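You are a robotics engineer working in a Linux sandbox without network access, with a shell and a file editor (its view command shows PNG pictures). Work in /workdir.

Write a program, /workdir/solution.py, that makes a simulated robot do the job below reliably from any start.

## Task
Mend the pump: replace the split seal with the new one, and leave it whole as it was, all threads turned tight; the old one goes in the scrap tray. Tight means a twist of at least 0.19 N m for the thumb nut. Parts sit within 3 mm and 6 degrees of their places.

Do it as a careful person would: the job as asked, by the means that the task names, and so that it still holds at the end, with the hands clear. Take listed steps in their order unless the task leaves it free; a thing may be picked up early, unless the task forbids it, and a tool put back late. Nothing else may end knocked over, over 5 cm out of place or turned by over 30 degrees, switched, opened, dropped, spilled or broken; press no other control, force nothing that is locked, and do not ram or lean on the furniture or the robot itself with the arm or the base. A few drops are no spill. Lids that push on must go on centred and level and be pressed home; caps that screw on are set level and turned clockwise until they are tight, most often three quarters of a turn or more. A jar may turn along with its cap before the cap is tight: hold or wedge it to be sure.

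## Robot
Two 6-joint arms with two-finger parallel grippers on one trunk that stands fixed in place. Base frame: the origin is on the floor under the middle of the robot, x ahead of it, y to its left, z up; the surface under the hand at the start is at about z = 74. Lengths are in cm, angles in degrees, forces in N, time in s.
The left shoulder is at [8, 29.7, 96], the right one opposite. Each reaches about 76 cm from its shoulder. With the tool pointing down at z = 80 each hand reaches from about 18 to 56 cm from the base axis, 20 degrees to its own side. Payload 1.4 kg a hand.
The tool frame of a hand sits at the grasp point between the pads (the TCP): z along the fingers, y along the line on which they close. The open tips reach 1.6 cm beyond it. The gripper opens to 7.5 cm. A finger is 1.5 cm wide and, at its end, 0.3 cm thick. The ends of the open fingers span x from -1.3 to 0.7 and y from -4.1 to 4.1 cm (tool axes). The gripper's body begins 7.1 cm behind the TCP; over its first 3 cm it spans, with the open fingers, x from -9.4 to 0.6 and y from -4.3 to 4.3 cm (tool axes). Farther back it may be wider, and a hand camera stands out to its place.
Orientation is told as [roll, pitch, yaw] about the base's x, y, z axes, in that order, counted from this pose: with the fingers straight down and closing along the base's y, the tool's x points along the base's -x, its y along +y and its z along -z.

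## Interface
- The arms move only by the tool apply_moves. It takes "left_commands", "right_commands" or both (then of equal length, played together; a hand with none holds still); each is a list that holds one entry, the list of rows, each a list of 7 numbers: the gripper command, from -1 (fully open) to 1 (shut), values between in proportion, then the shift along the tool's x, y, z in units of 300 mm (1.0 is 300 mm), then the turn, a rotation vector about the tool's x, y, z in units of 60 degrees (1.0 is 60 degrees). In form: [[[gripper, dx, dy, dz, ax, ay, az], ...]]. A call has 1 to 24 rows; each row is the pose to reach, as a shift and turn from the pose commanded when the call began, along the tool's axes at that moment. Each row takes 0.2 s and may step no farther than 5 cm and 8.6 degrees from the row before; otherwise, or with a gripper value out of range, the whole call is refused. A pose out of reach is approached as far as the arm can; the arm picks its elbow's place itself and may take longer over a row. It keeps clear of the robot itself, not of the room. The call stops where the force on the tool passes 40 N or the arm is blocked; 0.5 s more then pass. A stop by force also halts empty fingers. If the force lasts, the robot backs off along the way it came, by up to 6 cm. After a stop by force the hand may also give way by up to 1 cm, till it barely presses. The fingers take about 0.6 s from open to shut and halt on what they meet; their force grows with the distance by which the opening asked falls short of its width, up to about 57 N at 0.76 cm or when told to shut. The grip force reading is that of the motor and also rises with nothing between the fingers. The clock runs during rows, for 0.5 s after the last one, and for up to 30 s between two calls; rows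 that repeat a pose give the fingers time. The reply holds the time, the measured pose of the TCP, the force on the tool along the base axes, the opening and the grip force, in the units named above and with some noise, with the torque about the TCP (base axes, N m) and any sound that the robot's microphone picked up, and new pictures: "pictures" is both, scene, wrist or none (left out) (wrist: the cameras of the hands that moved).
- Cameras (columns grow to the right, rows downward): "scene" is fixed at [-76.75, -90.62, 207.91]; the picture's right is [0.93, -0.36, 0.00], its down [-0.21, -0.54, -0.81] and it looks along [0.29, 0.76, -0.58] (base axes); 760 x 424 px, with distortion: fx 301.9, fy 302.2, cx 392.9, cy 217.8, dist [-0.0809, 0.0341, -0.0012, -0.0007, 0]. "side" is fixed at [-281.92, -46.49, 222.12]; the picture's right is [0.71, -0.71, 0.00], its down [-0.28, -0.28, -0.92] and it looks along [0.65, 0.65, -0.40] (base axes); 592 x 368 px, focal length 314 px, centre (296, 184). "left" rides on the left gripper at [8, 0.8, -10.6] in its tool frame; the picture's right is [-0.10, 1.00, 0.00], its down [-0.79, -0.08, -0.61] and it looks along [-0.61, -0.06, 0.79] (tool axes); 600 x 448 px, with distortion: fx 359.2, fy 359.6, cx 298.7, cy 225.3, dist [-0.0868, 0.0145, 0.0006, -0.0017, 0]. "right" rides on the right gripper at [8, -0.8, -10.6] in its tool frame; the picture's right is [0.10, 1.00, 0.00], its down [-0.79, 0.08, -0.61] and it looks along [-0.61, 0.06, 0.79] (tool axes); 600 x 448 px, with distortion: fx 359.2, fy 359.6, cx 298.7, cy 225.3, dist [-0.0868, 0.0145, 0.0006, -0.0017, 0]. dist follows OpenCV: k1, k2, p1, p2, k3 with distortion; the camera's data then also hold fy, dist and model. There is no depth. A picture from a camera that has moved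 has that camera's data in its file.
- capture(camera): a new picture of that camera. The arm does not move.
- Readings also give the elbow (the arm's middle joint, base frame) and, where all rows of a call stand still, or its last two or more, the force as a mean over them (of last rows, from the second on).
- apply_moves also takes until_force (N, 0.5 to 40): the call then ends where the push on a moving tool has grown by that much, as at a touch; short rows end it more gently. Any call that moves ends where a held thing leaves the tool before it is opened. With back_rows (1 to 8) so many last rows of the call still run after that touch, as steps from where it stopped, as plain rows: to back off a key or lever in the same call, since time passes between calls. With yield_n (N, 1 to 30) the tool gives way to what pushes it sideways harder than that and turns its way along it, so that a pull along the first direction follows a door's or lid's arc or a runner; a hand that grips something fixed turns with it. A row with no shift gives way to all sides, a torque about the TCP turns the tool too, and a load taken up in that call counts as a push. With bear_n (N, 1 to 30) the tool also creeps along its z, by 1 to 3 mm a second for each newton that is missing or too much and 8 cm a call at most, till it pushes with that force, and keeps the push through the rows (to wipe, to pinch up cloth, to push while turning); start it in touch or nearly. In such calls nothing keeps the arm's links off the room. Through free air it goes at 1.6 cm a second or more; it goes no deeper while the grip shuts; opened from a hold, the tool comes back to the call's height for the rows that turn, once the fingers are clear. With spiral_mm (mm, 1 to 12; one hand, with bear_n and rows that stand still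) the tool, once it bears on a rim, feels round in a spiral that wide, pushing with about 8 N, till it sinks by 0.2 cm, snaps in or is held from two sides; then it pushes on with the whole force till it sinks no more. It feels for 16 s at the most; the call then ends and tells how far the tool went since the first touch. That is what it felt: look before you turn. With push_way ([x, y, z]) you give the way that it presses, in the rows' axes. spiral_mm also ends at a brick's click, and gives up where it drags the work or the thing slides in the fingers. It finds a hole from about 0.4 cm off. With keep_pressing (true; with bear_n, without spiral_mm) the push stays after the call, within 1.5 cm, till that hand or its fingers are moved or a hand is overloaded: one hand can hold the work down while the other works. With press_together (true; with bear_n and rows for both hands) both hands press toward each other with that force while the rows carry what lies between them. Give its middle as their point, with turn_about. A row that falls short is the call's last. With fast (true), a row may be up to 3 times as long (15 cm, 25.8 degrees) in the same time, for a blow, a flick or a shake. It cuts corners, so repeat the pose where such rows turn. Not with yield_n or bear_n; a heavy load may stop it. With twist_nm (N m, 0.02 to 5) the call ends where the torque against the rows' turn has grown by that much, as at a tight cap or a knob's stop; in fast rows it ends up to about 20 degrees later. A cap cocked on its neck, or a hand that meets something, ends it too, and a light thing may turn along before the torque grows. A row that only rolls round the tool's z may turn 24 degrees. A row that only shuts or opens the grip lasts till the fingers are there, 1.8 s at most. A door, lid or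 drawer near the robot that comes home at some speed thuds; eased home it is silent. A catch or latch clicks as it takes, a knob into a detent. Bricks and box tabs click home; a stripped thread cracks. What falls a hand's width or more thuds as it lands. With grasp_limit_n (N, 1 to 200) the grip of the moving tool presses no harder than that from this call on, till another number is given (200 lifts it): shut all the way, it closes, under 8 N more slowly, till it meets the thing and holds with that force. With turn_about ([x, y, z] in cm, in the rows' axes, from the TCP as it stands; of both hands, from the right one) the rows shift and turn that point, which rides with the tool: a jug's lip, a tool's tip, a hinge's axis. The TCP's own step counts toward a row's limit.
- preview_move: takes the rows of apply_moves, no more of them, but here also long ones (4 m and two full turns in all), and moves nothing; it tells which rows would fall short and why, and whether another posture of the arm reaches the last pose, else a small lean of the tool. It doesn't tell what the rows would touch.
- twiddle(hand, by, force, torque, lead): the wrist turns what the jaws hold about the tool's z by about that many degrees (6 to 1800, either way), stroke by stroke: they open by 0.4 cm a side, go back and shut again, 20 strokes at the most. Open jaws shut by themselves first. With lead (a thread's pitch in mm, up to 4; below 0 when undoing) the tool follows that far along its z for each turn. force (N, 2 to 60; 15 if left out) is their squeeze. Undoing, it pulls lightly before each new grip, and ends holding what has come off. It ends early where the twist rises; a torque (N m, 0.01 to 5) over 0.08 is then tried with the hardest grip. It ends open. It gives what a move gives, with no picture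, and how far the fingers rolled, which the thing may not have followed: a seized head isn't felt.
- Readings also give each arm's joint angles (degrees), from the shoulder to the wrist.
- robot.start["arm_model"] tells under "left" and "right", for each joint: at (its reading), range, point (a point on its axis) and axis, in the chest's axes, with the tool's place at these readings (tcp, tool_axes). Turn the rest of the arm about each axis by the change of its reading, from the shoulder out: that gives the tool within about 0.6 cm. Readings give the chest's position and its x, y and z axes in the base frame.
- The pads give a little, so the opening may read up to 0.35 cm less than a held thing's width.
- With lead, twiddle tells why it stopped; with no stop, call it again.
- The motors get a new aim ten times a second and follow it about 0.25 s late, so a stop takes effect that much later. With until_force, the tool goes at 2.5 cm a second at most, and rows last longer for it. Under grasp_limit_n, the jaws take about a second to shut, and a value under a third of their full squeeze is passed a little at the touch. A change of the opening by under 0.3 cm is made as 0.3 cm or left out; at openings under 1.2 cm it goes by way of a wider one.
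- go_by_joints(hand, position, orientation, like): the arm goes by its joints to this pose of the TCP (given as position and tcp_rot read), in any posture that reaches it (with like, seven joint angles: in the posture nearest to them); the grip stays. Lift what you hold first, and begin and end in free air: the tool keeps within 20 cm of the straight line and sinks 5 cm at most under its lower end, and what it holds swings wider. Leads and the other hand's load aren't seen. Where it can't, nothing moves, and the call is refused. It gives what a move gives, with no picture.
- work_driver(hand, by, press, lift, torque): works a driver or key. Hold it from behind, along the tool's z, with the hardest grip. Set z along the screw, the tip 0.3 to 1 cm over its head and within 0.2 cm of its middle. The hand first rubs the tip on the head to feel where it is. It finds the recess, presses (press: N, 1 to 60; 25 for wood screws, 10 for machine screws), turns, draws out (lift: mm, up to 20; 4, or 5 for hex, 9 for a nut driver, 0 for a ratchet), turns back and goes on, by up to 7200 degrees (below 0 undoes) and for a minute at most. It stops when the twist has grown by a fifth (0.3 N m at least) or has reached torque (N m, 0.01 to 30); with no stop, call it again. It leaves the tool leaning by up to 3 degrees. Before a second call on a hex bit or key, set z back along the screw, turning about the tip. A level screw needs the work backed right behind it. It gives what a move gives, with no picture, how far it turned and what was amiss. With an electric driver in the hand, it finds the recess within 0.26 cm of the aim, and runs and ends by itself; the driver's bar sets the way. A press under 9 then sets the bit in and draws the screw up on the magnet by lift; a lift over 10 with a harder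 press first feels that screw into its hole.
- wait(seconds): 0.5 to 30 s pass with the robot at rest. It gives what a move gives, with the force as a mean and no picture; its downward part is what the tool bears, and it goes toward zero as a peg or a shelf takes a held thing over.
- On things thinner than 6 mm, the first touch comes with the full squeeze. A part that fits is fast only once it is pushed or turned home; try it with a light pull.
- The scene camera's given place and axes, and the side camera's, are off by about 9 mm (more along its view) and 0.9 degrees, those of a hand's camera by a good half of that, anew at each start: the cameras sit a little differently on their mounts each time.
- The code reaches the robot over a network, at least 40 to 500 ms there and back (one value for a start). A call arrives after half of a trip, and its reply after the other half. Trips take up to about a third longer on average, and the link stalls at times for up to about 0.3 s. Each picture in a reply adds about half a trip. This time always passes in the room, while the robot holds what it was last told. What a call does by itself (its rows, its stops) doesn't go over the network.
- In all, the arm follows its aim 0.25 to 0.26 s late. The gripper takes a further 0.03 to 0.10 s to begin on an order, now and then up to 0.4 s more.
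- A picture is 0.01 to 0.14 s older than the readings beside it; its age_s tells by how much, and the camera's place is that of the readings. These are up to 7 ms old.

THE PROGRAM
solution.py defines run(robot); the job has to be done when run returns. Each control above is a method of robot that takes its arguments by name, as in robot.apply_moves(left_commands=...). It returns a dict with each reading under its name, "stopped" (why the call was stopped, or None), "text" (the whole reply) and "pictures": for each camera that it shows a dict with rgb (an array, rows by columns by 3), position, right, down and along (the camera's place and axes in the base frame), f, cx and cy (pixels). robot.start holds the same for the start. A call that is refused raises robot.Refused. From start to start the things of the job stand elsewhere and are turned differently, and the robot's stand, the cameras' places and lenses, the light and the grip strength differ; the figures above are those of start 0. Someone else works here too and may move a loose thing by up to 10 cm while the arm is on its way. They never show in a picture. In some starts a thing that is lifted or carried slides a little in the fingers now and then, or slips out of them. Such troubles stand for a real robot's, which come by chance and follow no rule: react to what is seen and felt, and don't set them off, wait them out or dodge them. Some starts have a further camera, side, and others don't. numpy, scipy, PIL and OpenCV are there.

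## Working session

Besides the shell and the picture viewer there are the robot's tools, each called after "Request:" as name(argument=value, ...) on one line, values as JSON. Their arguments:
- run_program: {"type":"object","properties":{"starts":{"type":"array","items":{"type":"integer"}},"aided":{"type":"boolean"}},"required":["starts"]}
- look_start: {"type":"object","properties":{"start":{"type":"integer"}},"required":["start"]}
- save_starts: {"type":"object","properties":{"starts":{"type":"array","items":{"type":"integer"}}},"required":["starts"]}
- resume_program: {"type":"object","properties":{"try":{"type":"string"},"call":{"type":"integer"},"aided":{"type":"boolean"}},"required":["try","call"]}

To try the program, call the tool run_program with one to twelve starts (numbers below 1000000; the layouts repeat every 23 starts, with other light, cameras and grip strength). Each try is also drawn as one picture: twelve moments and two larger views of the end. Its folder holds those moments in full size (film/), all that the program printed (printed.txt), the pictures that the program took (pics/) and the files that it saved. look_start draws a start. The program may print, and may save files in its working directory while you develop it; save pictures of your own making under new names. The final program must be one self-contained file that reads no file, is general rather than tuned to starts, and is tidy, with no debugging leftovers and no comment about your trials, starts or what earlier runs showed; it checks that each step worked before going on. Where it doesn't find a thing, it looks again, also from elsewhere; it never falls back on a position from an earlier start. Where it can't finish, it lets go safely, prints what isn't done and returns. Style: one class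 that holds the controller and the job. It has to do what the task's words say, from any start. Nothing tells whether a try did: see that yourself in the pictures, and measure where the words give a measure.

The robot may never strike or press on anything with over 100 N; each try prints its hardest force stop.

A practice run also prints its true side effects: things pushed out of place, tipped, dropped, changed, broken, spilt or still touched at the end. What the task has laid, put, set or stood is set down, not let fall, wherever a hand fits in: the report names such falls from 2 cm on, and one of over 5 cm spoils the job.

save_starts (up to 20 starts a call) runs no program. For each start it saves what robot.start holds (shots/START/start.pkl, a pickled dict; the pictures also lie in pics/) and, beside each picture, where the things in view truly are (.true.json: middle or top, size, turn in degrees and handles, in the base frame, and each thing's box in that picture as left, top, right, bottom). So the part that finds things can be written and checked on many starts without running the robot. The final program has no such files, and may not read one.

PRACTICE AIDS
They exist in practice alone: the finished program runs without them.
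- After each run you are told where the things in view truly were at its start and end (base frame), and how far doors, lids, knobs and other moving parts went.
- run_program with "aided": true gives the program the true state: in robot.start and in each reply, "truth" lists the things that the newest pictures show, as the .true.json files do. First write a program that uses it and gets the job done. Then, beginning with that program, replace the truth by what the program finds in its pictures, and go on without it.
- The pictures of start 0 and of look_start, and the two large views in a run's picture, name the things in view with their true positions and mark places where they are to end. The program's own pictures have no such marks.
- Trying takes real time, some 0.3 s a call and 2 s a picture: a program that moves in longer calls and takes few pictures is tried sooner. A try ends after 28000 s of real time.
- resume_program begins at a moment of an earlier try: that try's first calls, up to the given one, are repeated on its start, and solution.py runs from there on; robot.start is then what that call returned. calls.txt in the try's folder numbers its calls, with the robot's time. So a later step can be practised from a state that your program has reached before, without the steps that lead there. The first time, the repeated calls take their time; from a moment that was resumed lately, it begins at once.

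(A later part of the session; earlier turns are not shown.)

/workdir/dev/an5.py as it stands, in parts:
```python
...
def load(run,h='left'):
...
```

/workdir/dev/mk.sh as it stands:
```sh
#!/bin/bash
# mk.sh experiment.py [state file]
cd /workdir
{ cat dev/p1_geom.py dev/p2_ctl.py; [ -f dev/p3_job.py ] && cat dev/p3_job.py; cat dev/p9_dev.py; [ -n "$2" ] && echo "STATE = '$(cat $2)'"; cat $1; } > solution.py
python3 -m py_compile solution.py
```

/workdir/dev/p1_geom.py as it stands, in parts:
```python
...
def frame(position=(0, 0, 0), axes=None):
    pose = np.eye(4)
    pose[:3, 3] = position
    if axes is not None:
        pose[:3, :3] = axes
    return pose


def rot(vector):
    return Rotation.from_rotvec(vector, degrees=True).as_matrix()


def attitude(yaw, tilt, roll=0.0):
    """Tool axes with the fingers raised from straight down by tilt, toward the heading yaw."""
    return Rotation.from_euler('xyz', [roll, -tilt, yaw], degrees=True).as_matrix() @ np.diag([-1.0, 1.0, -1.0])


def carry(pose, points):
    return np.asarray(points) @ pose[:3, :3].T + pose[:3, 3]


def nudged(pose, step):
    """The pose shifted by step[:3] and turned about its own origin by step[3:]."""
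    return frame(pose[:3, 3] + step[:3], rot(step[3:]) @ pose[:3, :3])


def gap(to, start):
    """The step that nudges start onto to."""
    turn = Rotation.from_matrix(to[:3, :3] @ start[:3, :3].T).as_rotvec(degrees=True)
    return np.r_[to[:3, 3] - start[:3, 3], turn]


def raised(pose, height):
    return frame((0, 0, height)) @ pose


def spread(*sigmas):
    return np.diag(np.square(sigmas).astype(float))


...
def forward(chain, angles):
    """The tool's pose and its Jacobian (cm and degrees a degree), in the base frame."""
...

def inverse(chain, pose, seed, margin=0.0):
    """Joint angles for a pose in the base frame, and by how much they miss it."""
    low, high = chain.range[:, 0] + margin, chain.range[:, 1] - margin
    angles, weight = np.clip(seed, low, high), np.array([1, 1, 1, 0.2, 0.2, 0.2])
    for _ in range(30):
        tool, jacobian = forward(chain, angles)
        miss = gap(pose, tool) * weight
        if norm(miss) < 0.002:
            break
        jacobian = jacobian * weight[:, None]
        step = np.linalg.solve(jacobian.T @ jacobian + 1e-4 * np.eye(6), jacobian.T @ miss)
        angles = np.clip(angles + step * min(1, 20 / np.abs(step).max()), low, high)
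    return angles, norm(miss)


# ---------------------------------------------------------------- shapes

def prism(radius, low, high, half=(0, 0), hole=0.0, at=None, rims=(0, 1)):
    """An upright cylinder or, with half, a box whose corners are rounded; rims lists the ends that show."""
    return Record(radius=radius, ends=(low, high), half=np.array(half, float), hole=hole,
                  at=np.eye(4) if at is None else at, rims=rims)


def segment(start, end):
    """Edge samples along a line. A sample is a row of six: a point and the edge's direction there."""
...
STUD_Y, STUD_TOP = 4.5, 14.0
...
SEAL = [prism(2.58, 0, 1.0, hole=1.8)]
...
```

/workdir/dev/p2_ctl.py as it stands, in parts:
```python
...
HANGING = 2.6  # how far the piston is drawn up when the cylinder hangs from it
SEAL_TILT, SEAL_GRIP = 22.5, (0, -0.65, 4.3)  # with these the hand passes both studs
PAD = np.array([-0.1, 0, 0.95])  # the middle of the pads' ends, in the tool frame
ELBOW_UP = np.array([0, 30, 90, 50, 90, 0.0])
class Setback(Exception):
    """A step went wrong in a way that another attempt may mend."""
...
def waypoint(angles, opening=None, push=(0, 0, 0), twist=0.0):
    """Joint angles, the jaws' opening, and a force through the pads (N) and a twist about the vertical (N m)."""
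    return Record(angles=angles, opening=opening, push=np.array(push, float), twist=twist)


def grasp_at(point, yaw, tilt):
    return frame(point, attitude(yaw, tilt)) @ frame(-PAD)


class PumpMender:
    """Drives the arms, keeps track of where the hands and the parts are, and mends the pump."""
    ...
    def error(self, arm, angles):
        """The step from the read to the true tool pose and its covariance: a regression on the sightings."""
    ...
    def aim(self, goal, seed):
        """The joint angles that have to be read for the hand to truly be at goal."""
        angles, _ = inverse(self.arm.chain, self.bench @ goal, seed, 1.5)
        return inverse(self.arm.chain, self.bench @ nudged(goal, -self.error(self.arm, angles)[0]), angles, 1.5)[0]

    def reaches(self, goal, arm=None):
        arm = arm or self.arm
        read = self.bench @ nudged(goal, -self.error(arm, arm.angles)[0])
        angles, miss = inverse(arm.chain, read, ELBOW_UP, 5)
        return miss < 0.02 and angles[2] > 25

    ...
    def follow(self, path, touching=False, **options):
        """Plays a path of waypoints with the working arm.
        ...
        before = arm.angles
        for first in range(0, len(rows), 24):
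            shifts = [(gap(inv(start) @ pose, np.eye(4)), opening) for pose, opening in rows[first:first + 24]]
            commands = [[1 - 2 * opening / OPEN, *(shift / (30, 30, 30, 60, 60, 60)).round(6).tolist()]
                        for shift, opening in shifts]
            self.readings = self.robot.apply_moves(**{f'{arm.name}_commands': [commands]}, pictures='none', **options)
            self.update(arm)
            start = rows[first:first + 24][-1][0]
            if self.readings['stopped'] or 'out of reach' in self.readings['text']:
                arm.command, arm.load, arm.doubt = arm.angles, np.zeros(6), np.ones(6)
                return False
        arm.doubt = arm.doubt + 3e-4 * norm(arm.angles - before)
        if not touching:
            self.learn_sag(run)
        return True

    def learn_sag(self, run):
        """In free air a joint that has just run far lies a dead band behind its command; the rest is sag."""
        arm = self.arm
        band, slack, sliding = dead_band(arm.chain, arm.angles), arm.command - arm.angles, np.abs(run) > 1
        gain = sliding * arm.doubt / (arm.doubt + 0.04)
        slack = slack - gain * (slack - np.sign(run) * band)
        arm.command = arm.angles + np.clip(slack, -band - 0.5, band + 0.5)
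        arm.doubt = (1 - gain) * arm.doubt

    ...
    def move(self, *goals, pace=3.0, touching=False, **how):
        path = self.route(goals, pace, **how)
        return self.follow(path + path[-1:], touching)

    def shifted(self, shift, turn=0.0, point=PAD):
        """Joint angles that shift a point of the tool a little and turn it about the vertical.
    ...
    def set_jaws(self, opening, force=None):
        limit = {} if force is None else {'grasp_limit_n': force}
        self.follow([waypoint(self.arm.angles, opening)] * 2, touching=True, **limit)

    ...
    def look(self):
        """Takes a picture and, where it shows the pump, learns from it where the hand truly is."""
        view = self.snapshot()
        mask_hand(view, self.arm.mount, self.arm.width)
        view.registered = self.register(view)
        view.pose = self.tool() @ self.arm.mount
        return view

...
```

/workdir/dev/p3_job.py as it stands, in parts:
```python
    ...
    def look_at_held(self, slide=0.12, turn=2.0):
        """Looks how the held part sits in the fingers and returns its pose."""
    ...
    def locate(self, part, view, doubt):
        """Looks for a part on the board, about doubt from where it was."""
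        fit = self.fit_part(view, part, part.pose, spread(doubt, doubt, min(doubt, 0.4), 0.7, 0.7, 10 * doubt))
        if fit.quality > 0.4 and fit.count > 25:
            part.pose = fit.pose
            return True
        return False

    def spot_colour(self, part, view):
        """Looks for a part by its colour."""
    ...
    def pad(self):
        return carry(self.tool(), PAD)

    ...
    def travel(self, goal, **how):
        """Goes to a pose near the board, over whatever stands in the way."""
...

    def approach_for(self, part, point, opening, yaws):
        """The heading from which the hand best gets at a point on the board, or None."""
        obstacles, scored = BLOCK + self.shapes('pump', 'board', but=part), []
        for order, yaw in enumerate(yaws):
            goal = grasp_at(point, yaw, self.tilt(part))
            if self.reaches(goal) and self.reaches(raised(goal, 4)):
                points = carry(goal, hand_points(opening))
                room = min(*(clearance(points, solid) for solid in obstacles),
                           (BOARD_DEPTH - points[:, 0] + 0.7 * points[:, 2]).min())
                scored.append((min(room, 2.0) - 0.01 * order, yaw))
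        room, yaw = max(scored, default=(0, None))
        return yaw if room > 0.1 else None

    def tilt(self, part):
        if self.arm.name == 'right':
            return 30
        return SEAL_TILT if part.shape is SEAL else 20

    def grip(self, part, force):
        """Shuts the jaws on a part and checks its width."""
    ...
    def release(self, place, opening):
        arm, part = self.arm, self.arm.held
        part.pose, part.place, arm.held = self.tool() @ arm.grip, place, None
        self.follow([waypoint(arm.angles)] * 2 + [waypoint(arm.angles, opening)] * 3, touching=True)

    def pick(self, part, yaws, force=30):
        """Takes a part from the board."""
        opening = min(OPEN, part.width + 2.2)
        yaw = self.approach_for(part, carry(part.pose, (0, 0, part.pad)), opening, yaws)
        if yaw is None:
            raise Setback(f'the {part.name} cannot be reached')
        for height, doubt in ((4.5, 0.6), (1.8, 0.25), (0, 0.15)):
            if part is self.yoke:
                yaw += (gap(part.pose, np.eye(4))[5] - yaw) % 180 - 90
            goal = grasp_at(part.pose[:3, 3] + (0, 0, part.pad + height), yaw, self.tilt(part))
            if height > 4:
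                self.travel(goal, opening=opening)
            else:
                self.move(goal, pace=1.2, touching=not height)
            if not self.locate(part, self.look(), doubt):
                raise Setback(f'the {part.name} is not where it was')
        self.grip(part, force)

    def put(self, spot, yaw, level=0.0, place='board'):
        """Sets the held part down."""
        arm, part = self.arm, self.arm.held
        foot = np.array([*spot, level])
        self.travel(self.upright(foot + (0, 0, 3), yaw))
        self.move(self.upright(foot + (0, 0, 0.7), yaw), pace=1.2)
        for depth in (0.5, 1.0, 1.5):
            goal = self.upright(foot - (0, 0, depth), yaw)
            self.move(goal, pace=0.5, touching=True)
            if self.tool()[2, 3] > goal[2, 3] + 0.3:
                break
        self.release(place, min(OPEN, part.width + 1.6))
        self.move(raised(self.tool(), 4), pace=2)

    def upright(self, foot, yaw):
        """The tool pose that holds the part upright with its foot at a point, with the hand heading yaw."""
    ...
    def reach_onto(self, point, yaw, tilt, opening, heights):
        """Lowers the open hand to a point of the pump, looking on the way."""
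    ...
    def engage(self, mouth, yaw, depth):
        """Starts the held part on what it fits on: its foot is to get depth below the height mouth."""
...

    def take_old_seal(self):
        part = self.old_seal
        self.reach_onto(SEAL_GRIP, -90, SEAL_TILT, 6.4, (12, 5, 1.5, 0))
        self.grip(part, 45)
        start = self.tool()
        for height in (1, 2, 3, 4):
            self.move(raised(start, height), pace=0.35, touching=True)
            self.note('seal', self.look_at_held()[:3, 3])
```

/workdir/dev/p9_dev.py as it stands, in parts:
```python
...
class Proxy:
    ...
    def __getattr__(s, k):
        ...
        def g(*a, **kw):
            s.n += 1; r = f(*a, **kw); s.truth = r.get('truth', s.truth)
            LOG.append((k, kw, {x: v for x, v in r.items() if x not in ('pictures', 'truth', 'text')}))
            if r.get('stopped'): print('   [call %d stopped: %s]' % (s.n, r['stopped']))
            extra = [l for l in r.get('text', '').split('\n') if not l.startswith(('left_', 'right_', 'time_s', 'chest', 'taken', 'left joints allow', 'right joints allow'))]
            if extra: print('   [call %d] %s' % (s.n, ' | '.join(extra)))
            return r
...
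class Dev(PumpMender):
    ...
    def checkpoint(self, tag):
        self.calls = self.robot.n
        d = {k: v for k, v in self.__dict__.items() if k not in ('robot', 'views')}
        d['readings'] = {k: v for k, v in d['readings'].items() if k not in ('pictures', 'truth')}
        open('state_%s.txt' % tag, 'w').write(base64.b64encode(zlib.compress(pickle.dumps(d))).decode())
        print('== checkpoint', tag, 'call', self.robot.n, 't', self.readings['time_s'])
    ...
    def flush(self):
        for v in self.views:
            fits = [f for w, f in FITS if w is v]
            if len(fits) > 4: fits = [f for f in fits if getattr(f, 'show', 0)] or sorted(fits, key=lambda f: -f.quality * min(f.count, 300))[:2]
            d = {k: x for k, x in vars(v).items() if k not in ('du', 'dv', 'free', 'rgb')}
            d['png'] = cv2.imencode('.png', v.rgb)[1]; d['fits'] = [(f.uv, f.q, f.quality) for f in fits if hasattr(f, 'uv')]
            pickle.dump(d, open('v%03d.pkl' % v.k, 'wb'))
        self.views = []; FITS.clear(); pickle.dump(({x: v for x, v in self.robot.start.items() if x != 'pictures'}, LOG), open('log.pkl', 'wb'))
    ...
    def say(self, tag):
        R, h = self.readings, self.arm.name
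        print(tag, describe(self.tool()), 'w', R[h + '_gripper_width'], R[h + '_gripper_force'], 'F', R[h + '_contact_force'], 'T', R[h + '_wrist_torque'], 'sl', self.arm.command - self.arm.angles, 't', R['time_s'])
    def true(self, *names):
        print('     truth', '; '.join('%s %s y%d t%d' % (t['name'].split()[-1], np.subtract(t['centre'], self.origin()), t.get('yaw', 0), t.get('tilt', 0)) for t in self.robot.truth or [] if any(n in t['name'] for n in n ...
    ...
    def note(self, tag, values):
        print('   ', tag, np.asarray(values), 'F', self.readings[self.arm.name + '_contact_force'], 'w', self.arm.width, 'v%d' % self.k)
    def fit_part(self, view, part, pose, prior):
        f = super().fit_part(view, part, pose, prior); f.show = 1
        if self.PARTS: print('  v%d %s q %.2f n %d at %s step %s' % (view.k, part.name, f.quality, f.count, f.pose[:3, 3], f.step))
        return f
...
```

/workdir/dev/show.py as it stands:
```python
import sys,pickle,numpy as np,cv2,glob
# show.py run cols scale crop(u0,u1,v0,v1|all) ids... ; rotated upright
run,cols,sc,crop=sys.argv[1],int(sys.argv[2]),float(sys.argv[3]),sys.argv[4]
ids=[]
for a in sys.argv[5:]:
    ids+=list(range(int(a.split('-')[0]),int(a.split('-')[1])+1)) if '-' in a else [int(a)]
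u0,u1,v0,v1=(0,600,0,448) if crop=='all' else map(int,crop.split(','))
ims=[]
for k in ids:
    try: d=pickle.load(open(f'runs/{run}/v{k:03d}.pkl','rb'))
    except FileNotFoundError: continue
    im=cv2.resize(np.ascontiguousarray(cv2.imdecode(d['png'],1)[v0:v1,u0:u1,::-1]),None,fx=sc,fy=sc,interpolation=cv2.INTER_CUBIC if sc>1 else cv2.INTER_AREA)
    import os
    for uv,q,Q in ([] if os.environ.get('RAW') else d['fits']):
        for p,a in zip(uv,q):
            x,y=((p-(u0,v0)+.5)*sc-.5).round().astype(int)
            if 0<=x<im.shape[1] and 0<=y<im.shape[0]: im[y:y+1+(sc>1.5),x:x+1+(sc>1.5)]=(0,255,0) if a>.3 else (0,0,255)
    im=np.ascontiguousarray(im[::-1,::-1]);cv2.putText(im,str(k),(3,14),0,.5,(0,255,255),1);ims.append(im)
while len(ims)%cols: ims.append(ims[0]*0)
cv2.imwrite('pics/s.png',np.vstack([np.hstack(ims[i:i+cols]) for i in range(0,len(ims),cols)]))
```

```bash
cd /workdir; cut -c1-170 runs/015_start3/printed.txt | grep -v 'stops so far: 1, the hardest at 41 N$' | head -60; echo; cut -c1-150 runs/015_start0/printed.txt | head -75
```

```text
[45.    0.41 74.8 ] 1.1199089210446833
    stroke [180.     0.02   2.46] F [-7.3, 6.8, -4.7] w 2.46 v6
    stroke [360.     0.06   2.46] F [-4.9, 4.1, -5.0] w 2.46 v6
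    stroke [540.     0.02   2.46] F [-6.5, 6.6, -4.4] w 2.46 v6
  v7 left nut q 0.59 n 62 at [-0.02  4.51 12.84] step [-0.02  0.01  0.09 -1.06 -0.45  0.  ]
    nut [-0.02  4.51 12.84  0.59] F [-6.5, 6.6, -4.4] w 2.46 v7
    stroke [720.     0.1    2.46] F [1.7, -0.4, -3.7] w 2.46 v7
    stroke [900.     0.04   2.46] F [-7.3, 6.4, -5.2] w 2.46 v7
    stroke [1080.      0.08    2.46] F [-2.3, 3.9, -4.1] w 2.46 v7
  v8 left nut q 0.59 n 62 at [-0.02  4.5  13.03] step [-0.02 -0.    0.04 -1.48 -0.59  0.  ]
    nut [-0.02  4.5  13.03  0.59] F [-2.3, 3.9, -4.1] w 2.46 v8
    stroke [1260.      0.05    2.46] F [-6.1, 5.6, -6.2] w 2.46 v8
    stroke [1440.     -0.01    2.46] F [-7.0, 6.0, -2.3] w 2.46 v8
    stroke [1620.      0.15    2.46] F [2.3, -1.9, -0.8] w 2.46 v8
  v9 left nut q 0.54 n 62 at [-0.01  4.5  13.23] step [-0.01  0.   -0.02 -1.45  0.16  0.  ]
    nut [-0.01  4.5  13.23  0.54] F [2.3, -1.9, -0.8] w 2.46 v9
    stroke [1800.      0.05    2.46] F [-7.2, 6.4, -4.6] w 2.46 v9
    stroke [1980.      0.14    2.46] F [-1.3, 1.3, -2.9] w 2.46 v9
    stroke [2160.      0.03    2.46] F [-6.6, 6.7, -5.3] w 2.46 v9
  v10 left nut q 0.55 n 62 at [-0.02  4.51 13.42] step [-0.02  0.01  0.1  -1.81  0.17  0.  ]
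    nut [-0.02  4.51 13.42  0.55] F [-6.6, 6.7, -5.3] w 2.46 v10
    stroke [2340.      1.11    2.46] F [-3.5, 3.4, -0.9] w 2.46 v10
  v11 left nut q 0.24 n 68 at [ 0.06  4.46 14.56] step [ 0.06 -0.04  0.09  1.8   0.43 -0.  ]
    nut [ 0.06  4.46 14.56  0.24] F [-3.5, 3.4, -0.9] w 2.46 v11
     truth nut [ 0.3  4.1 17.6] y84 t1; nut [ 0.  -4.5 13.4] y-90 t0
  v12 left nut q 0.43 n 96 at [-8.85 26.43 -0.27] step [ 0.24 -0.47 -0.17 -0.14 -0.04 -0.  ]
     truth nut [-9.  26.2  0.8] y22 t0; nut [ 0.  -4.5 13.4] y-90 t0
   [call 41 stopped: stopped in row 8 (left hand): the force on the tool passed its limit at 41 N (the readings are from after the stop); the commanded pose is now the me
   [call 41] stops so far: 1, the hardest at 41 N | stopped in row 8 (left hand): the force on the tool passed its limit at 41 N (the readings are from after the stop); t
    stroke [130.     1.25   1.8 ] F [-7.9, 8.9, -0.4] w 1.8 v16
  v17 right nut q 0.46 n 82 at [ 0.   -4.52 12.59] step [ 0.   -0.02 -1.26  0.52 -1.38 -0.  ]
    nut [ 0.   -4.52 12.59  0.46] F [-7.9, 8.9, -0.4] w 1.8 v17
    stroke [260.     1.3    1.83] F [2.8, -1.2, 1.3] w 1.83 v17
  v18 right nut q 0.12 n 60 at [ 0.02 -4.47 14.14] step [ 0.02  0.03  0.19  0.01 -0.18  0.  ]
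    nut [ 0.02 -4.47 14.14  0.12] F [2.8, -1.2, 1.3] w 1.83 v18
     truth nut [-13.9  27.4   0.8] y22 t0; nut [-4.1 -1.7 13.4] y-157 t0
  v19 right nut q 0.00 n 95 at [-9.28 21.16 -0.02] step [-0.   -0.01 -0.    0.   -0.   -0.  ]
     truth nut [-13.8  27.4   0.8] y22 t0; nut [-4.1 -1.7 13.4] y-157 t0
== checkpoint nuts call 59 t 147.3
Traceback (most recent call last):
  File "solution.py", line 1029, in run
    d.take_yoke(); print(d.look_at_held()[:3, 3]); d.true('yoke', 'block', 'bush'); d.put((1, 17), -90); d.locate(d.yoke, d.look(), .3); d.true('yoke')
    ~~~~~~~~~~~^^
  File "solution.py", line 918, in take_yoke
    self.grip(self.yoke, 30)
    ~~~~~~~~~^^^^^^^^^^^^^^^
  File "solution.py", line 761, in grip
    raise Setback(f'the {part.name} was not gripped')
<run_path>.Setback: the yoke was not gripped

[49.69 14.59 74.8 ] -0.6319547681688662
    stroke [200.     0.08   2.46] F [-4.4, 2.4, -2.5] w 2.46 v6
    stroke [400.     0.12   2.6 ] F [-0.4, 1.2, -2.5] w 2.6 v6
    stroke [600.     0.16   2.52] F [0.5, 1.1, -3.1] w 2.52 v6
  v7 left nut q 0.58 n 63 at [-0.    4.52 12.78] step [-0.    0.02 -0.12  0.1  -0.19 -0.  ]
    nut [-0.    4.52 12.78  0.58] F [0.5, 1.1, -3.1] w 2.52 v7
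    stroke [800.     0.14   2.58] F [-2.6, 1.3, -3.6] w 2.58 v7
    stroke [1000.      0.21    2.55] F [-8.3, 3.0, -3.5] w 2.55 v7
    stroke [1200.      0.11    2.46] F [-7.4, 2.2, -5.4] w 2.46 v7
  v8 left nut q 0.58 n 64 at [ 0.    4.54 12.97] step [ 0.    0.04 -0.08  0.06  0.19 -0.  ]
    nut [ 0.    4.54 12.97  0.58] F [-7.4, 2.2, -5.4] w 2.46 v8
    stroke [1400.      0.19    2.6 ] F [0.0, -0.1, -1.8] w 2.6 v8
    stroke [1600.      0.1     2.46] F [1.3, -0.1, -0.7] w 2.46 v8
    stroke [1800.      0.24    2.6 ] F [-4.9, 3.5, -2.5] w 2.6 v8
  v9 left nut q 0.52 n 67 at [ 0.03  4.58 13.14] step [ 0.03  0.08 -0.25 -0.13  0.12 -0.  ]
    nut [ 0.03  4.58 13.14  0.52] F [-4.9, 3.5, -2.5] w 2.6 v9
    stroke [2000.      0.14    2.49] F [-6.2, 2.4, -2.7] w 2.49 v9
    stroke [2200.      0.88    2.6 ] F [-5.0, 1.8, -1.3] w 2.6 v9
  v10 left nut q 0.41 n 65 at [ 0.27  4.47 14.11] step [ 0.27 -0.03 -0.06  0.58  0.61 -0.  ]
    nut [ 0.27  4.47 14.11  0.41] F [-5.0, 1.8, -1.3] w 2.6 v10
     truth nut [ 0.3  4.4 17.3] y-61 t1
  v11 left nut q 0.49 n 90 at [-8.66 26.8  -0.19] step [ 0.35 -0.03 -0.12 -0.01 -0.38  0.02]
     truth nut [-9.  26.6  0.8] y-141 t0
    stroke [190.     0.18   2.44] F [-7.5, 5.3, -4.9] w 2.44 v15
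    stroke [380.     0.1    2.44] F [-6.8, 3.8, -5.7] w 2.44 v15
    stroke [570.    -0.07   2.44] F [-8.1, 5.6, -5.8] w 2.44 v15
  v16 right nut q 0.62 n 62 at [ 0.01 -4.45 12.77] step [ 0.01  0.05  0.04  0.39 -0.03  0.  ]
    nut [ 0.01 -4.45 12.77  0.62] F [-8.1, 5.6, -5.8] w 2.44 v16
    stroke [760.     0.07   2.44] F [-4.9, 4.6, -3.3] w 2.44 v16
    stroke [950.     0.09   2.44] F [-3.9, 2.4, -3.0] w 2.44 v16
    stroke [1140.      0.15    2.44] F [5.0, -2.9, -0.1] w 2.44 v16
  v17 right nut q 0.62 n 63 at [ 0.05 -4.45 13.  ] step [ 0.05  0.05 -0.09  0.65  0.03 -0.  ]
    nut [ 0.05 -4.45 13.    0.62] F [5.0, -2.9, -0.1] w 2.44 v17
    stroke [1330.      0.02    2.44] F [-7.4, 4.7, -5.3] w 2.44 v17
    stroke [1520.      0.03    2.44] F [1.4, 1.3, -1.8] w 2.44 v17
    stroke [1710.      0.09    2.44] F [-8.5, 5.5, -4.6] w 2.44 v17
  v18 right nut q 0.58 n 64 at [ 0.05 -4.44 13.16] step [ 0.05  0.06 -0.06  0.34 -0.07 -0.  ]
    nut [ 0.05 -4.44 13.16  0.58] F [-8.5, 5.5, -4.6] w 2.44 v18
    stroke [1900.      0.13    2.44] F [-1.1, 1.2, -3.0] w 2.44 v18
    stroke [2090.      0.09    2.46] F [-2.9, 1.0, -1.1] w 2.46 v18
    stroke [2280.      0.38    2.44] F [-5.7, 4.2, -2.3] w 2.44 v18
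  v19 right nut q 0.52 n 62 at [ 0.05 -4.52 13.77] step [ 0.05 -0.02  0.06  0.69 -0.21 -0.  ]
    nut [ 0.05 -4.52 13.77  0.52] F [-5.7, 4.2, -2.3] w 2.44 v19
     truth nut [-9.  26.6  0.8] y-141 t0; nut [-0.3 -4.5 17.1] y-87 t0
  v20 right nut q 0.47 n 92 at [-8.91 20.72 -0.22] step [ 0.32 -0.15 -0.03 -0.21 -0.2   0.02]
     truth nut [-9.  26.6  0.8] y-141 t0; nut [-9.2 20.8  0.8] y-157 t0
== checkpoint nuts call 68 t 200.8
  v24 yoke q 0.64 n 170 at [-0.01 -0.04 17.08] step [ 0.12  0.03 -0.03  0.03 -0.34  0.27]
[-0.01 -0.04 17.08]
     truth bush [ 0.   0.  11.2] y-90 t0; yoke [ 0.   0.  17.4] y-90 t0; block [0. 0. 7.] y-90 t0
  v25 yoke q 0.62 n 227 at [ 0.77 16.97  0.05] step [-0.02  0.02  0.2   0.59 -0.71 -0.33]
     truth yoke [ 0.8 16.9  0.5] y-90 t0
== checkpoint yoke call 84 t 222.2
  v29 cylinder q 0.67 n 254 at [-1.    0.25  5.27] step [ 0.12 -0.05 -0.11 -0.81 -0.92  0.02]
[-1.    0.25  5.27 -0.3   1.44  0.03]
     truth cylinder [-1.   0.3  8.5] y-90 t1; piston [-0.8  0.2 13.1] y-90 t2; bush [-0.9  0.3 12.3] y-90 t2; block [0. 0. 7.] y-90 t0
  v30 cylinder q 0.55 n 258 at [-9.13 13.34  1.06] step [ 0.1   0.   -0.03 -0.03 -0.66 -0.  ]
  v31 cylinder q 0.64 n 258 at [-8.61 13.14  0.  ] step [ 0.16  0.01 -0.03  0.05 -1.15  0.  ]
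     truth cylinder [-8.8 13.2  3.3] y-90 t2; piston [-8.7 13.2  7.9] y-90 t3
down [-8.24 12.82  9.91] yaw -0.1 tilt 17.2 roll 1.1 w 1.12 34.6 F [-1.7, 1.0, 6.7] T [-0.06, 0.1, -0.05] sl [-0.1   1.28  1.21 -1.8  -0.02 -0.01] t 2
  v32 cylinder q 0.59 n 232 at [-8.1  12.99 -0.02] step [-0.16  0.02 -0.15 -0.57 -0.28 -0.01]
     truth cylinder [-8.3 13.   3.2] y-90 t0; piston [-8.2 13.   5.5] y-90 t0
== checkpoint barrel call 101 t 243.8
  v37 old seal q 0.51 n 112 at [-0.07  0.01  3.66] step [ 0.12  0.16  0.01 -0.63  0.98  0.01]
    seal [-0.07  0.01  3.66] F [-3.1, -0.4, -5.8] w 5.04 v37
  v38 old seal q 0.61 n 124 at [-0.09  0.25  3.95] step [ 0.01  0.08  0.04  0.75 -0.08 -0.02]
    seal [-0.09  0.25  3.95] F [-1.4, -0.3, -8.3] w 5.04 v38
  v39 old seal q 0.56 n 139 at [-0.08  0.24  4.38] step [ 0.02 -0.   -0.01  0.08 -0.63 -0.01]
    seal [-0.08  0.24  4.38] F [0.7, 0.2, -8.6] w 5.04 v39
  v40 old seal q 0.45 n 139 at [-0.15  0.09  4.83] step [-0.12 -0.12 -0.09 -0.29  2.06  0.01]
    seal [-0.15  0.09  4.83] F [2.2, -1.0, -9.9] w 4.82 v40
     truth seal [0.  0.  5.1] y-91 t1; block [0. 0. 7.] y-90 t0
   [call 119 stopped: stopped in row 5 (left hand): the held thing left the tool; the commanded pose is now the measured one]
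   [call 119] stopped in row 5 (left hand): the held thing left the tool; the commanded pose is now the measured one
  v41 new seal q 0.83 n 79 at [  4.09 -13.61  -0.39] step [ 0.13 -0.49 -0.39 -0.76  0.29 -0.03]
```

```bash
cd /workdir; python3 - <<'E'
import pickle,numpy as np
np.set_printoptions(precision=2,suppress=True,linewidth=200)
st,L=pickle.load(open('runs/015_start3/log.pkl','rb'))
for i in range(32,44):
    k,kw,r=L[i]
    print(i+1,k,len(kw.get('left_commands',[[]])[0]),r.get('time_s'),r.get('left_position'),r.get('left_tcp_rot'),r.get('left_joint angles'),r.get('left_contact_force'),r.get('left_gripper_width'))
print(np.array(L[40][1]['left_commands'][0])*[1,30,30,30,60,60,60])
E
RAW=1 python3 dev/show.py 015_start3 3 0.8 all 13-17; cp pics/s.png pics/s1.png;  RAW=1 python3 dev/show.py 015_start0 3 1.6 150,450,80,330 36-41
```

```text
33 apply_moves 4 101.0 [44.25, 4.54, 93.58] [-4.2, -20.8, 62.6] [36.1, 42.2, 0.0, 55.9, 80.8, 111.2, 97.7] [-3.7, 3.4, -2.1] 2.46
34 apply_moves 15 104.7 [34.79, 27.46, 79.85] [-1.4, -22.3, 1.3] [4.7, 9.7, 0.0, 140.5, 7.5, 90.9, 5.6] [-0.1, -0.2, 0.9] 2.46
35 apply_moves 3 105.9 [34.78, 27.33, 77.58] [-2.1, -22.3, 2.2] [4.7, 14.4, 0.0, 142.1, 1.1, 90.5, 6.3] [0.6, 0.9, 1.2] 2.46
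36 apply_moves 4 107.4 [34.82, 27.32, 76.81] [-1.6, -22.3, 1.7] [4.9, 16.3, 0.0, 142.5, -1.1, 91.0, 6.2] [-2.3, -0.1, 7.5] 2.46
37 apply_moves 5 109.2 [34.86, 26.83, 76.91] [-2.9, -22.3, 1.8] [5.1, 16.1, 0.0, 142.4, -1.0, 89.7, 6.4] [-2.7, -1.8, 5.9] 4.14
38 apply_moves 3 110.5 [34.85, 26.84, 80.99] [-2.4, -22.1, 1.6] [5.4, 7.8, 0.0, 139.2, 10.7, 90.2, 6.5] [0.9, 0.0, -2.2] 4.17
39 capture 0 None None None None None None
40 apply_moves 15 114.7 [43.85, -4.28, 92.28] [-1.5, -21.4, 21.9] [44.0, 56.6, 0.0, 33.2, 79.7, 108.8, 63.8] [-1.3, 1.3, -0.6] 3.75
41 apply_moves 14 116.8 [43.21, -3.79, 89.34] [-0.3, -25.2, 20.7] [45.4, 49.9, 0.0, 52.7, 66.3, 112.8, 63.8] [-1.8, 0.3, 5.6] 3.78
42 capture 0 None None None None None None
43 apply_moves 11 120.0 [43.38, -3.89, 90.9] [-1.0, -19.6, -43.2] [41.8, 47.1, 0.0, 54.3, 59.1, 88.5, -1.3] [0.5, -0.6, 0.8] 3.75
44 capture 0 None None None None None None
[[ -0.01   1.44   1.08   2.57  -2.67   1.12   0.84]
 [ -0.01   2.96   2.16   5.06  -5.22   2.32   1.75]
 [ -0.01   5.19   3.69   8.85  -9.36   4.28   3.29]
 [ -0.01   6.67   4.83  11.17 -11.78   5.41   4.16]
 [ -0.01   8.14   5.97  13.49 -14.2    6.55   5.02]
 [ -0.01   9.62   7.1   15.8  -16.62   7.68   5.89]
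 [ -0.01  11.1    8.23  18.12 -19.02   8.85   6.75]
 [ -0.01  12.22   8.69  20.28 -20.41   9.59   7.21]
 [ -0.01  13.85  10.23  22.37 -23.81  11.33   8.44]
 [ -0.01  15.36  11.32  24.69 -26.17  12.62   9.26]
 [ -0.01  16.88  12.41  27.01 -28.52  13.95  10.05]
 [ -0.01  18.42  13.49  29.31 -30.86  15.32  10.82]
 [ -0.01  19.94  14.6   31.61 -33.23  16.63  11.6 ]
 [ -0.01  19.94  14.6   31.61 -33.23  16.63  11.6 ]]
```

View /workdir/pics/s1.png

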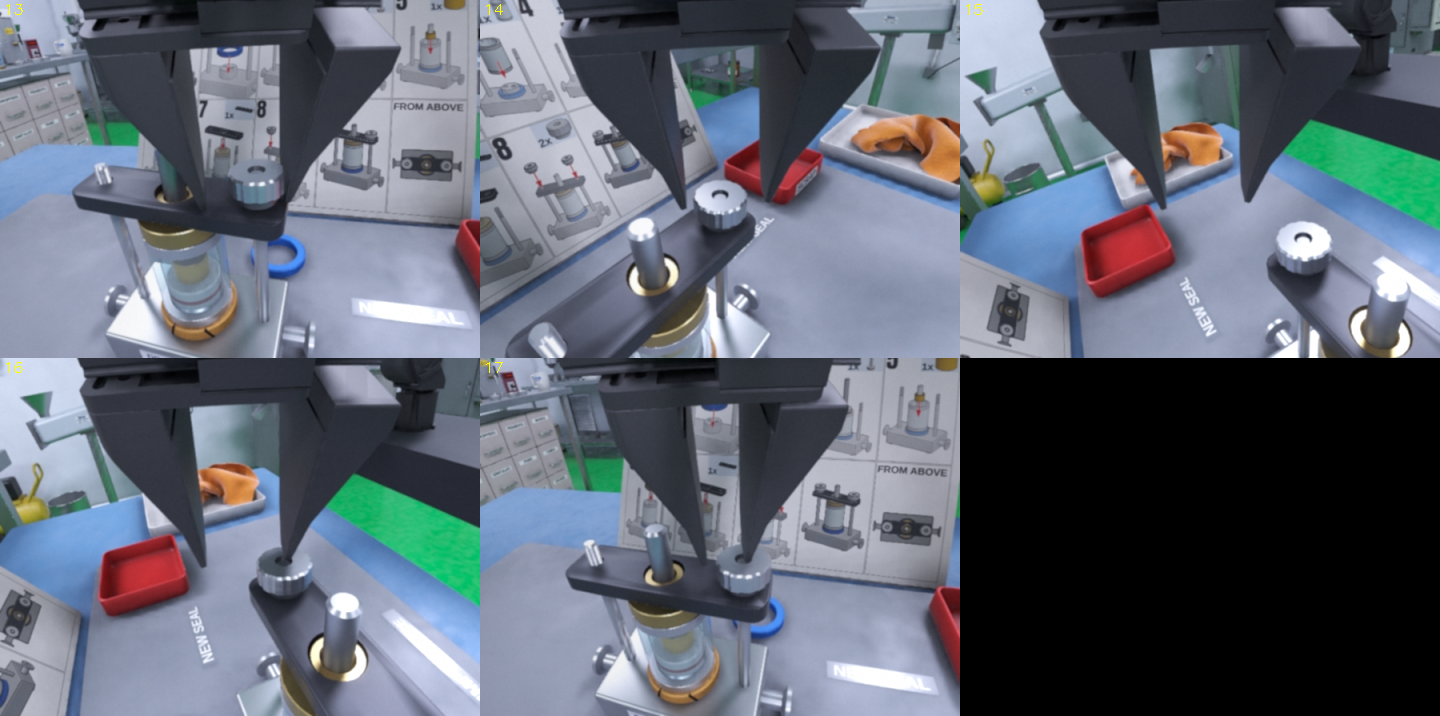

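View /workdir/pics/s.png

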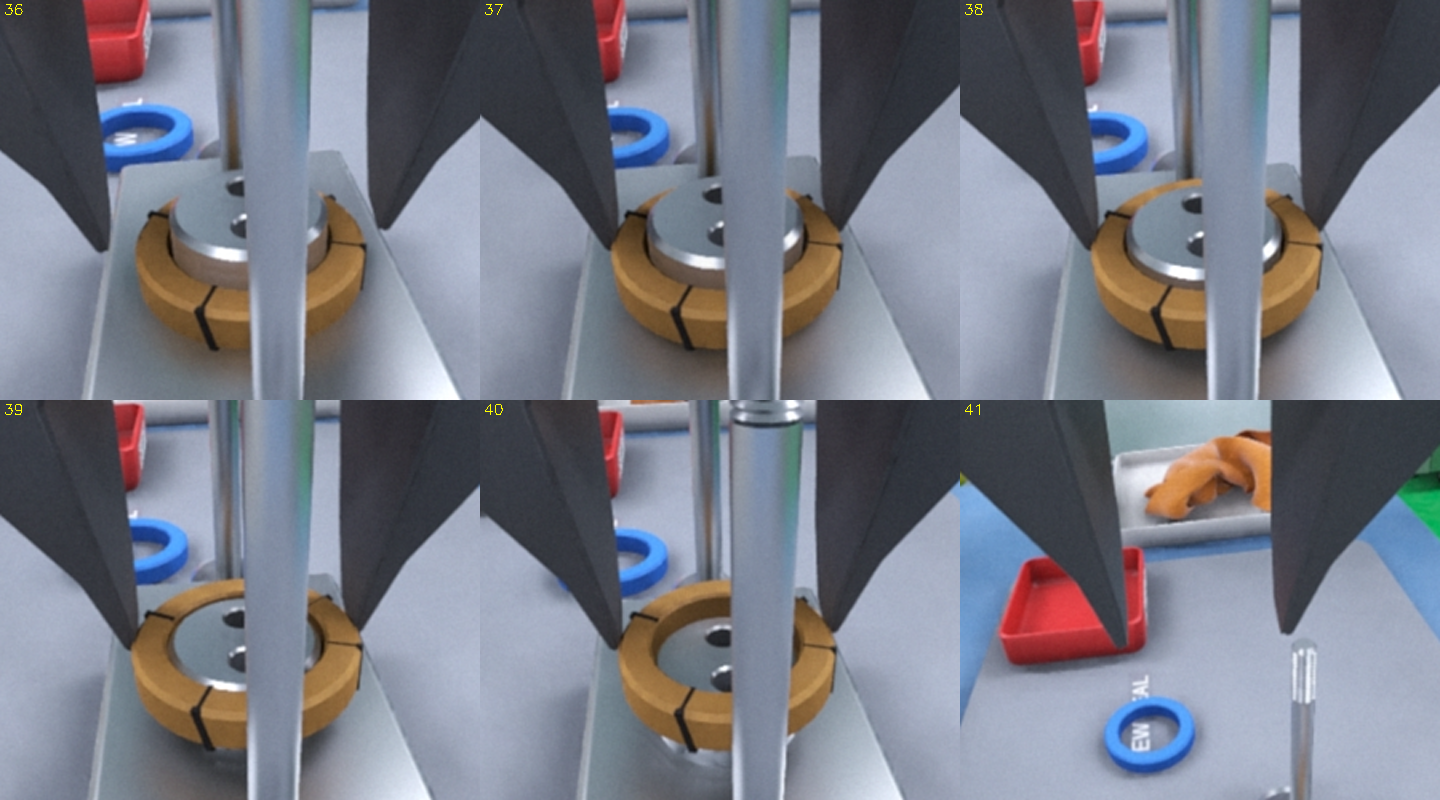

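```bash
cd /workdir; python3 - <<'E'
s=open('dev/p1_geom.py').read()
a=s.index('def inverse('); b=s.index('# ---------------------------------------------------------------- shapes')
s=s[:a]+'''def inverse(chain, pose, seed, margin=0.0):
    """The joint angles that come nearest to a pose in the base frame, and the step by which they miss it."""
    def assess(angles):
        tool, jacobian = forward(chain, angles)
        return angles, gap(pose, tool) * weight, jacobian * weight[:, None]

    low, high = chain.range[:, 0] + margin, chain.range[:, 1] - margin
    weight, damping = np.array([1, 1, 1, 0.1, 0.1, 0.1]), 1e-4
    angles, miss, jacobian = assess(np.clip(seed, low, high))
    for _ in range(40):
        if norm(miss) < 0.002 or damping > 1:
            break
        pull = jacobian.T @ miss
        usable = jacobian * np.where(pull < 0, angles > low, angles < high)
        step = np.linalg.solve(usable.T @ usable + damping * np.eye(6), usable.T @ miss)
        trial = assess(np.clip(angles + step * 20 / max(20, np.abs(step).max()), low, high))
        if norm(trial[1]) < norm(miss) - 1e-4:
            (angles, miss, jacobian), damping = trial, max(damping / 4, 1e-5)
        else:
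            damping *= 10
    return angles, miss / weight


'''+s[b:]
open('dev/p1_geom.py','w').write(s)

s=open('dev/p2_ctl.py').read()
s=s.replace('''        return inverse(self.arm.chain, self.bench @ nudged(goal, -self.error(self.arm, angles)[0]), angles, 1.5)[0]
''','''        angles, miss = inverse(self.arm.chain, self.bench @ nudged(goal, -self.error(self.arm, angles)[0]), angles, 1.5)
        if norm(miss[:3]) > 0.6 or norm(miss[3:]) > 8:
            raise Setback('a pose is out of reach')
        return angles
''')
s=s.replace("return miss < 0.02 and angles[2] > 25","return norm(miss) < 0.1 and angles[2] > 28")
s=s.replace('''            if self.readings['stopped'] or 'out of reach' in self.readings['text']:
                arm.command, arm.load, arm.doubt = arm.angles, np.zeros(6), np.ones(6)
                return False
''','''            if self.halted():
                return False
''')
s=s.replace('''    def learn_sag(''','''    def halted(self):
        """Whether the last call ended at the twist asked for. Any other early end is a setback."""
        arm, reason = self.arm, self.readings['stopped'] or ''
        if 'out of reach' in self.readings['text']:
            reason = reason or 'a pose was out of reach'
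        if reason:
            arm.command, arm.load, arm.doubt = arm.angles, np.zeros(6), np.ones(6)
        if arm.held and ('left the tool' in reason or arm.width < arm.held.width - 0.8):
            part, arm.held = arm.held, None
            part.pose, part.place = self.tool() @ arm.grip, None
            raise Setback(f'the {part.name} slipped out of the fingers')
        if reason and not any(word in reason for word in ('twist', 'torque', 'left the tool')):
            raise Setback(reason)
        return bool(reason)

    def learn_sag(''')
open('dev/p2_ctl.py','w').write(s)

s=open('dev/p3_job.py').read()
s=s.replace('''    def tilt(self, part):
        if self.arm.name == 'right':
            return 30
        return SEAL_TILT if part.shape is SEAL else 20

''','''    def grasp_for(self, part, yaw, height=0.0):
        """The pose that takes a part. A seal is held a little behind the pads, so that it fits between the studs."""
        ahead = rot((0, 0, yaw))[:, 0] * (0.3 if part.shape is SEAL else 0)
        return grasp_at(part.pose[:3, 3] + ahead + (0, 0, part.pad + height), yaw, 20 if self.arm.name == 'left' else 30)

''')
s=s.replace("def approach_for(self, part, point, opening, yaws):","def approach_for(self, part, opening, yaws):").replace("gets at a point on the board","gets at a part on the board")
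s=s.replace("goal = grasp_at(point, yaw, self.tilt(part))","goal = self.grasp_for(part, yaw)")
s=s.replace("self.approach_for(part, carry(part.pose, (0, 0, part.pad)), opening, yaws)","self.approach_for(part, opening, yaws)")
s=s.replace("goal = grasp_at(part.pose[:3, 3] + (0, 0, part.pad + height), yaw, self.tilt(part))","goal = self.grasp_for(part, yaw, height)")
s=s.replace('''        self.follow([waypoint(arm.angles)] * 2 + [waypoint(arm.angles, opening)] * 3, touching=True)''',
'''        eased = self.shifted((0, 0, 0.08))
        self.follow([waypoint(eased)] * 2 + [waypoint(eased, opening)] * 3, touching=True)''')
s=s.replace("for depth in (0.5, 1.0, 1.5):","for depth in (0.4, 0.9, 1.4):").replace("goal[2, 3] + 0.3:","goal[2, 3] + 0.25:")
a=s.index("    def take_old_seal")
s=s[:a]+'''    def take_old_seal(self):
        """The studs let the fingers reach only the seal's top edge, so it is first drawn part way up."""
        part = self.old_seal
        self.reach_onto(SEAL_GRIP, -90, SEAL_TILT, 6.4, (12, 5, 1.5, 0))
        self.note('depth', self.pad())
        self.grip(part, 30)
        start = self.tool()
        for height in np.arange(1, 6, 0.5):
            self.move(raised(start, height), pace=0.35, touching=True)
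            pose = self.look_at_held()
            self.note('seal', pose[:3, 3])
            if pose[2, 3] > part.seat[2, 3] + 0.6:
                break
        self.follow([waypoint(self.shifted((0, 0, -0.05)))] * 2, touching=True)
        self.release('pump', 6.2)
        part.pose = frame((0, 0, part.pose[2, 3]))
        self.look()
        self.move(self.grasp_for(part, -90), pace=0.5, touching=True)
        self.look()
        self.note('depth', self.pad())
        self.grip(part, 25)
        start = self.tool()
        for height in np.arange(2, 8, 1.0):
            self.move(raised(start, height), pace=0.35, touching=True)
            pose = self.look_at_held()
            self.note('seal', pose[:3, 3])
            if pose[2, 3] > SPIGOT_TOP + 0.3:
                break
        self.move(self.upright((0, 0, 9), -90), self.upright((0, 0, STUD_TOP + 1.3), -90), pace=2.5)

    def fit_new_seal(self):
        part = self.new_seal
        self.travel(self.upright((0, 0, STUD_TOP + 1.5), -90))
        self.look_at_held()
        self.move(self.upright((0, 0, 9), -90), pace=2)
        self.look_at_held()
        self.engage(SPIGOT_TOP, -90, 0.25)
        for push in (4, 8, 12, 16):
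            self.follow([waypoint(self.aim(self.upright((0, 0, 4.0), -90), self.arm.angles), push=(0, 0, -push))] * 3, touching=True)
            pose = self.look_at_held()
            self.note('press %d' % push, gap(pose, np.eye(4)))
            if pose[2, 3] < 4.2:
                break
        self.release('pump', 6.2)
        part.pose = frame((0, 0, part.pose[2, 3]))
        top = np.array([*SEAL_GRIP[:2], 1.75])
        self.move(grasp_at(top + (0, 0, part.pose[2, 3] + 0.8), -90, SEAL_TILT), pace=1)
        self.set_jaws(4.1)
        self.look()
        for push in (0, 5, 10, 15):
            goal = self.aim(grasp_at(top + (0, 0, 3.2), -90, SEAL_TILT), self.arm.angles)
            self.follow([waypoint(goal, push=(0, 0, -push))] * 3, touching=True)
            part.place = None
            fit = self.fit_part(self.look(), part, part.pose, spread(0.08, 0.08, 0.3, 2, 2, 1))
            part.pose, part.place = fit.pose, 'pump'
            self.note('tips %d' % push, np.r_[self.pad(), gap(fit.pose, np.eye(4))])
        self.move(grasp_at(top + (0, 0, 5), -90, 20), pace=1, touching=True)
        self.look()
        self.move(grasp_at((0, -0.4, 16.5), -90, 20))
'''
open('dev/p3_job.py','w').write(s)
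s=open('dev/p2_ctl.py').read()
s=s.replace("SEAL_TILT, SEAL_GRIP = 22.5, (0, -0.65, 4.3)","SPIGOT_TOP = 5.0\nSEAL_TILT, SEAL_GRIP = 22.5, (0, -0.55, 4.3)")
open('dev/p2_ctl.py','w').write(s)
s=open('dev/p9_dev.py').read()
s=s.replace("'right joints allow'))]","'right joints allow', 'stops so far', 'stopped in'))]")
open('dev/p9_dev.py','w').write(s)
E
python3 - <<'E'
import pickle,time
exec(open('/workdir/dev/p1_geom.py').read()); exec(open('/workdir/dev/p2_ctl.py').read())
np.set_printoptions(precision=2,suppress=True,linewidth=200)
class R: start=pickle.load(open('/workdir/shots/0/start.pkl','rb'))
P=PumpMender(R); c=P.arms['left'].chain; rng=np.random.default_rng(0); bad=0; t=time.time(); worst=0
for i in range(600):
    q=np.array([rng.uniform(-20,70),rng.uniform(0,65),rng.uniform(28,140),rng.uniform(0,85),rng.uniform(65,115),rng.uniform(-115,115)])
    a,m=inverse(c,forward(c,q)[0],ELBOW_UP,1.5); bad+=norm(m)>.1
print('unsolved',bad,(time.time()-t)/600)
for z in (88,92,94,96,100): print(z,*inverse(c,frame((44,-4.3,z),attitude(22,20)),np.array([44,56.6,33,79.7,108.8,63.8]),1.5))
E
cat > dev/e14.py <<'E'
def run(robot):
    d = Dev(robot); d.VERBOSE = False; d.PARTS = False
    try:
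        d.take_old_seal(); d.true('split', 'block'); v = d.look(); d.PARTS = True
        print(d.spot_colour(d.new_seal, v), d.spot_colour(d.tray, v)); d.true('seal', 'tray')
        d.put((-10, -11), -30); d.locate(d.old_seal, d.look(), .3); d.true('seal')
        d.checkpoint('seal')
        d.pick(d.new_seal, sorted(range(-120, 61, 15), key=lambda y: abs(y + 50)), 20); d.say('picked')
        d.move(raised(d.tool(), 3), pace=1.5); d.look_at_held(); d.true('new')
        d.checkpoint('newheld'); d.PARTS = False
        d.fit_new_seal(); d.true('new', 'block')
        d.checkpoint('newon')
    finally:
        d.flush()
E
dev/mk.sh dev/e14.py runs/015_start0/state_barrel.txt
```

```text
unsolved 0 0.0010656396547953288
88 [ 43.65  57.73  40.66  73.09 108.16  64.29] [ 0. -0. -0. -0. -0. -0.]
92 [ 43.65  62.6   21.96  86.5  108.15  64.22] [ 0.   -0.01  0.    0.26  0.28  0.07]
94 [ 43.65  60.01  22.5   86.5  108.1   63.85] [ 0.03 -0.03  0.03  1.59  1.69  0.42]
96 [ 43.65  57.59  22.71  86.5  108.07  63.46] [ 0.05 -0.06  0.05  3.    3.24  0.79]
100 [ 43.67  53.29  22.17  86.5  108.06  62.65] [ 0.1  -0.12  0.12  6.02  6.69  1.55]
```

Request:
resume_program(try="015_start0", call=101, aided=true)

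```text
start 0: the program crashed; ended at 276 s after 28 calls; force stops 0; side effects: pmp worn is still touched; picture: runs/016_start0/film.png
truly, at the start (base frame, cm): new seal middle [52.9, 2.8, 75.3], turned 132.0 degrees; pump cylinder middle [49.0, 16.0, 82.2], turned -90.0 degrees; pump piston middle [49.0, 16.0, 85.0], turned -90.0 degrees; stroke spacer middle [49.0, 16.0, 82.2], turned -90.0 degrees; guide bush middle [49.0, 16.0, 86.0], turned -90.0 degrees; pump yoke middle [49.0, 16.0, 86.9], turned -90.0 degrees; thumb nut middle [49.0, 20.5, 88.2], turned -90.0 degrees; split seal middle [49.0, 16.0, 78.5], turned -90.0 degrees; scrap tray top [58.0, -10.5, 75.2], turned -90.0 degrees; orange cloth middle [44.4, -32.3, 76.5], its own corners [[53.0, -29.8, 74.5], [51.2, -36.8, 74.5], [47.8, -36.5, 75.0], [38.3, -24.0, 74.5]], 26% lying open; cloth tray middle [46.0, -32.5, 75.2], turned -90.0 degrees; scrap tray middle [58.0, -10.5, 76.2], turned -90.0 degrees; valve block middle [49.0, 16.0, 81.8], turned -90.0 degrees; service board middle [49.0, 16.0, 74.4], turned -90.0 degrees
truly, at the end (base frame, cm): new seal middle [52.9, 2.8, 75.3], turned 132.0 degrees; pump cylinder middle [40.7, 29.0, 78.0], turned -90.0 degrees; guide bush middle [40.8, 29.0, 81.8], turned -90.0 degrees; pump yoke middle [49.8, 32.9, 75.3], turned -90.0 degrees; split seal middle [49.0, 16.0, 82.6], turned -94.0 degrees; scrap tray top [58.0, -10.5, 75.2], turned -90.0 degrees; valve block middle [48.8, 16.1, 81.8], turned -87.0 degrees; service board middle [49.0, 16.0, 74.4], turned -90.0 degrees; pump leaflet middle [76.4, 16.3, 87.3], turned -90.0 degrees; orange cloth middle [44.4, -32.3, 76.5], its own corners [[53.0, -29.8, 74.5], [51.2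, -36.8, 74.5], [47.8, -36.5, 75.0], [38.3, -24.0, 74.5]], 26% lying open; scrap tray middle [58.0, -10.5, 76.2], turned -90.0 degrees; cloth tray middle [46.0, -32.5, 75.2], turned -90.0 degrees; pink mailer front wall middle [45.0, 23.7, 50.1], turned to 0.0 degrees (shut 90.0, open 0.0)
truly, parts that move: pink mailer front wall turns from 90 (shut) to 0 (open) degrees: 0 at the start, 0 to 0 on the way, 0 at the end
    depth [ 0.   -0.74  4.66] F [-0.3, 0.0, 4.1] w 6.41 v36
    seal [-0.12  0.04  3.69] F [-2.6, 0.4, -6.0] w 5.07 v37
    seal [-0.12  0.1   3.76] F [-1.4, -0.6, -7.2] w 5.07 v38
    seal [-0.11  0.23  3.86] F [0.0, -0.4, -8.5] w 5.07 v39
    depth [ 0.07 -0.44  4.81] F [0.8, 0.5, 3.9] w 6.19 v41
    seal [-0.08  0.05  4.24] F [-0.3, -0.3, -7.5] w 5.1 v42
    seal [-0.08 -0.1   4.65] F [3.0, -1.8, -7.2] w 4.9 v43
    seal [-0.28 -0.06  4.75] F [0.3, 0.3, -8.5] w 4.93 v44
   [call 129 stopped: stopped in row 10 (left hand): the held thing left the tool; the commanded pose is now the measured one]
Traceback (most recent call last):
  File "solution.py", line 1102, in run
    d.take_old_seal(); d.true('split', 'block'); v = d.look(); d.PARTS = True
    ~~~~~~~~~~~~~~~^^
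  File "solution.py", line 981, in take_old_seal
    self.move(raised(start, height), pace=0.35, touching=True)
    ~~~~~~~~~^^^^^^^^^^^^^^^^^^^^^^^^^^^^^^^^^^^^^^^^^^^^^^^^^
  File "solution.py", line 594, in move
    return self.follow(path + path[-1:], touching)
           ~~~~~~~~~~~^^^^^^^^^^^^^^^^^^^^^^^^^^^^
  File "solution.py", line 549, in follow
    if self.halted():
       ~~~~~~~~~~~^^
  File "solution.py", line 566, in halted
    raise Setback(f'the {part.name} slipped out of the fingers')
<run_path>.Setback: the old seal slipped out of the fingers
```

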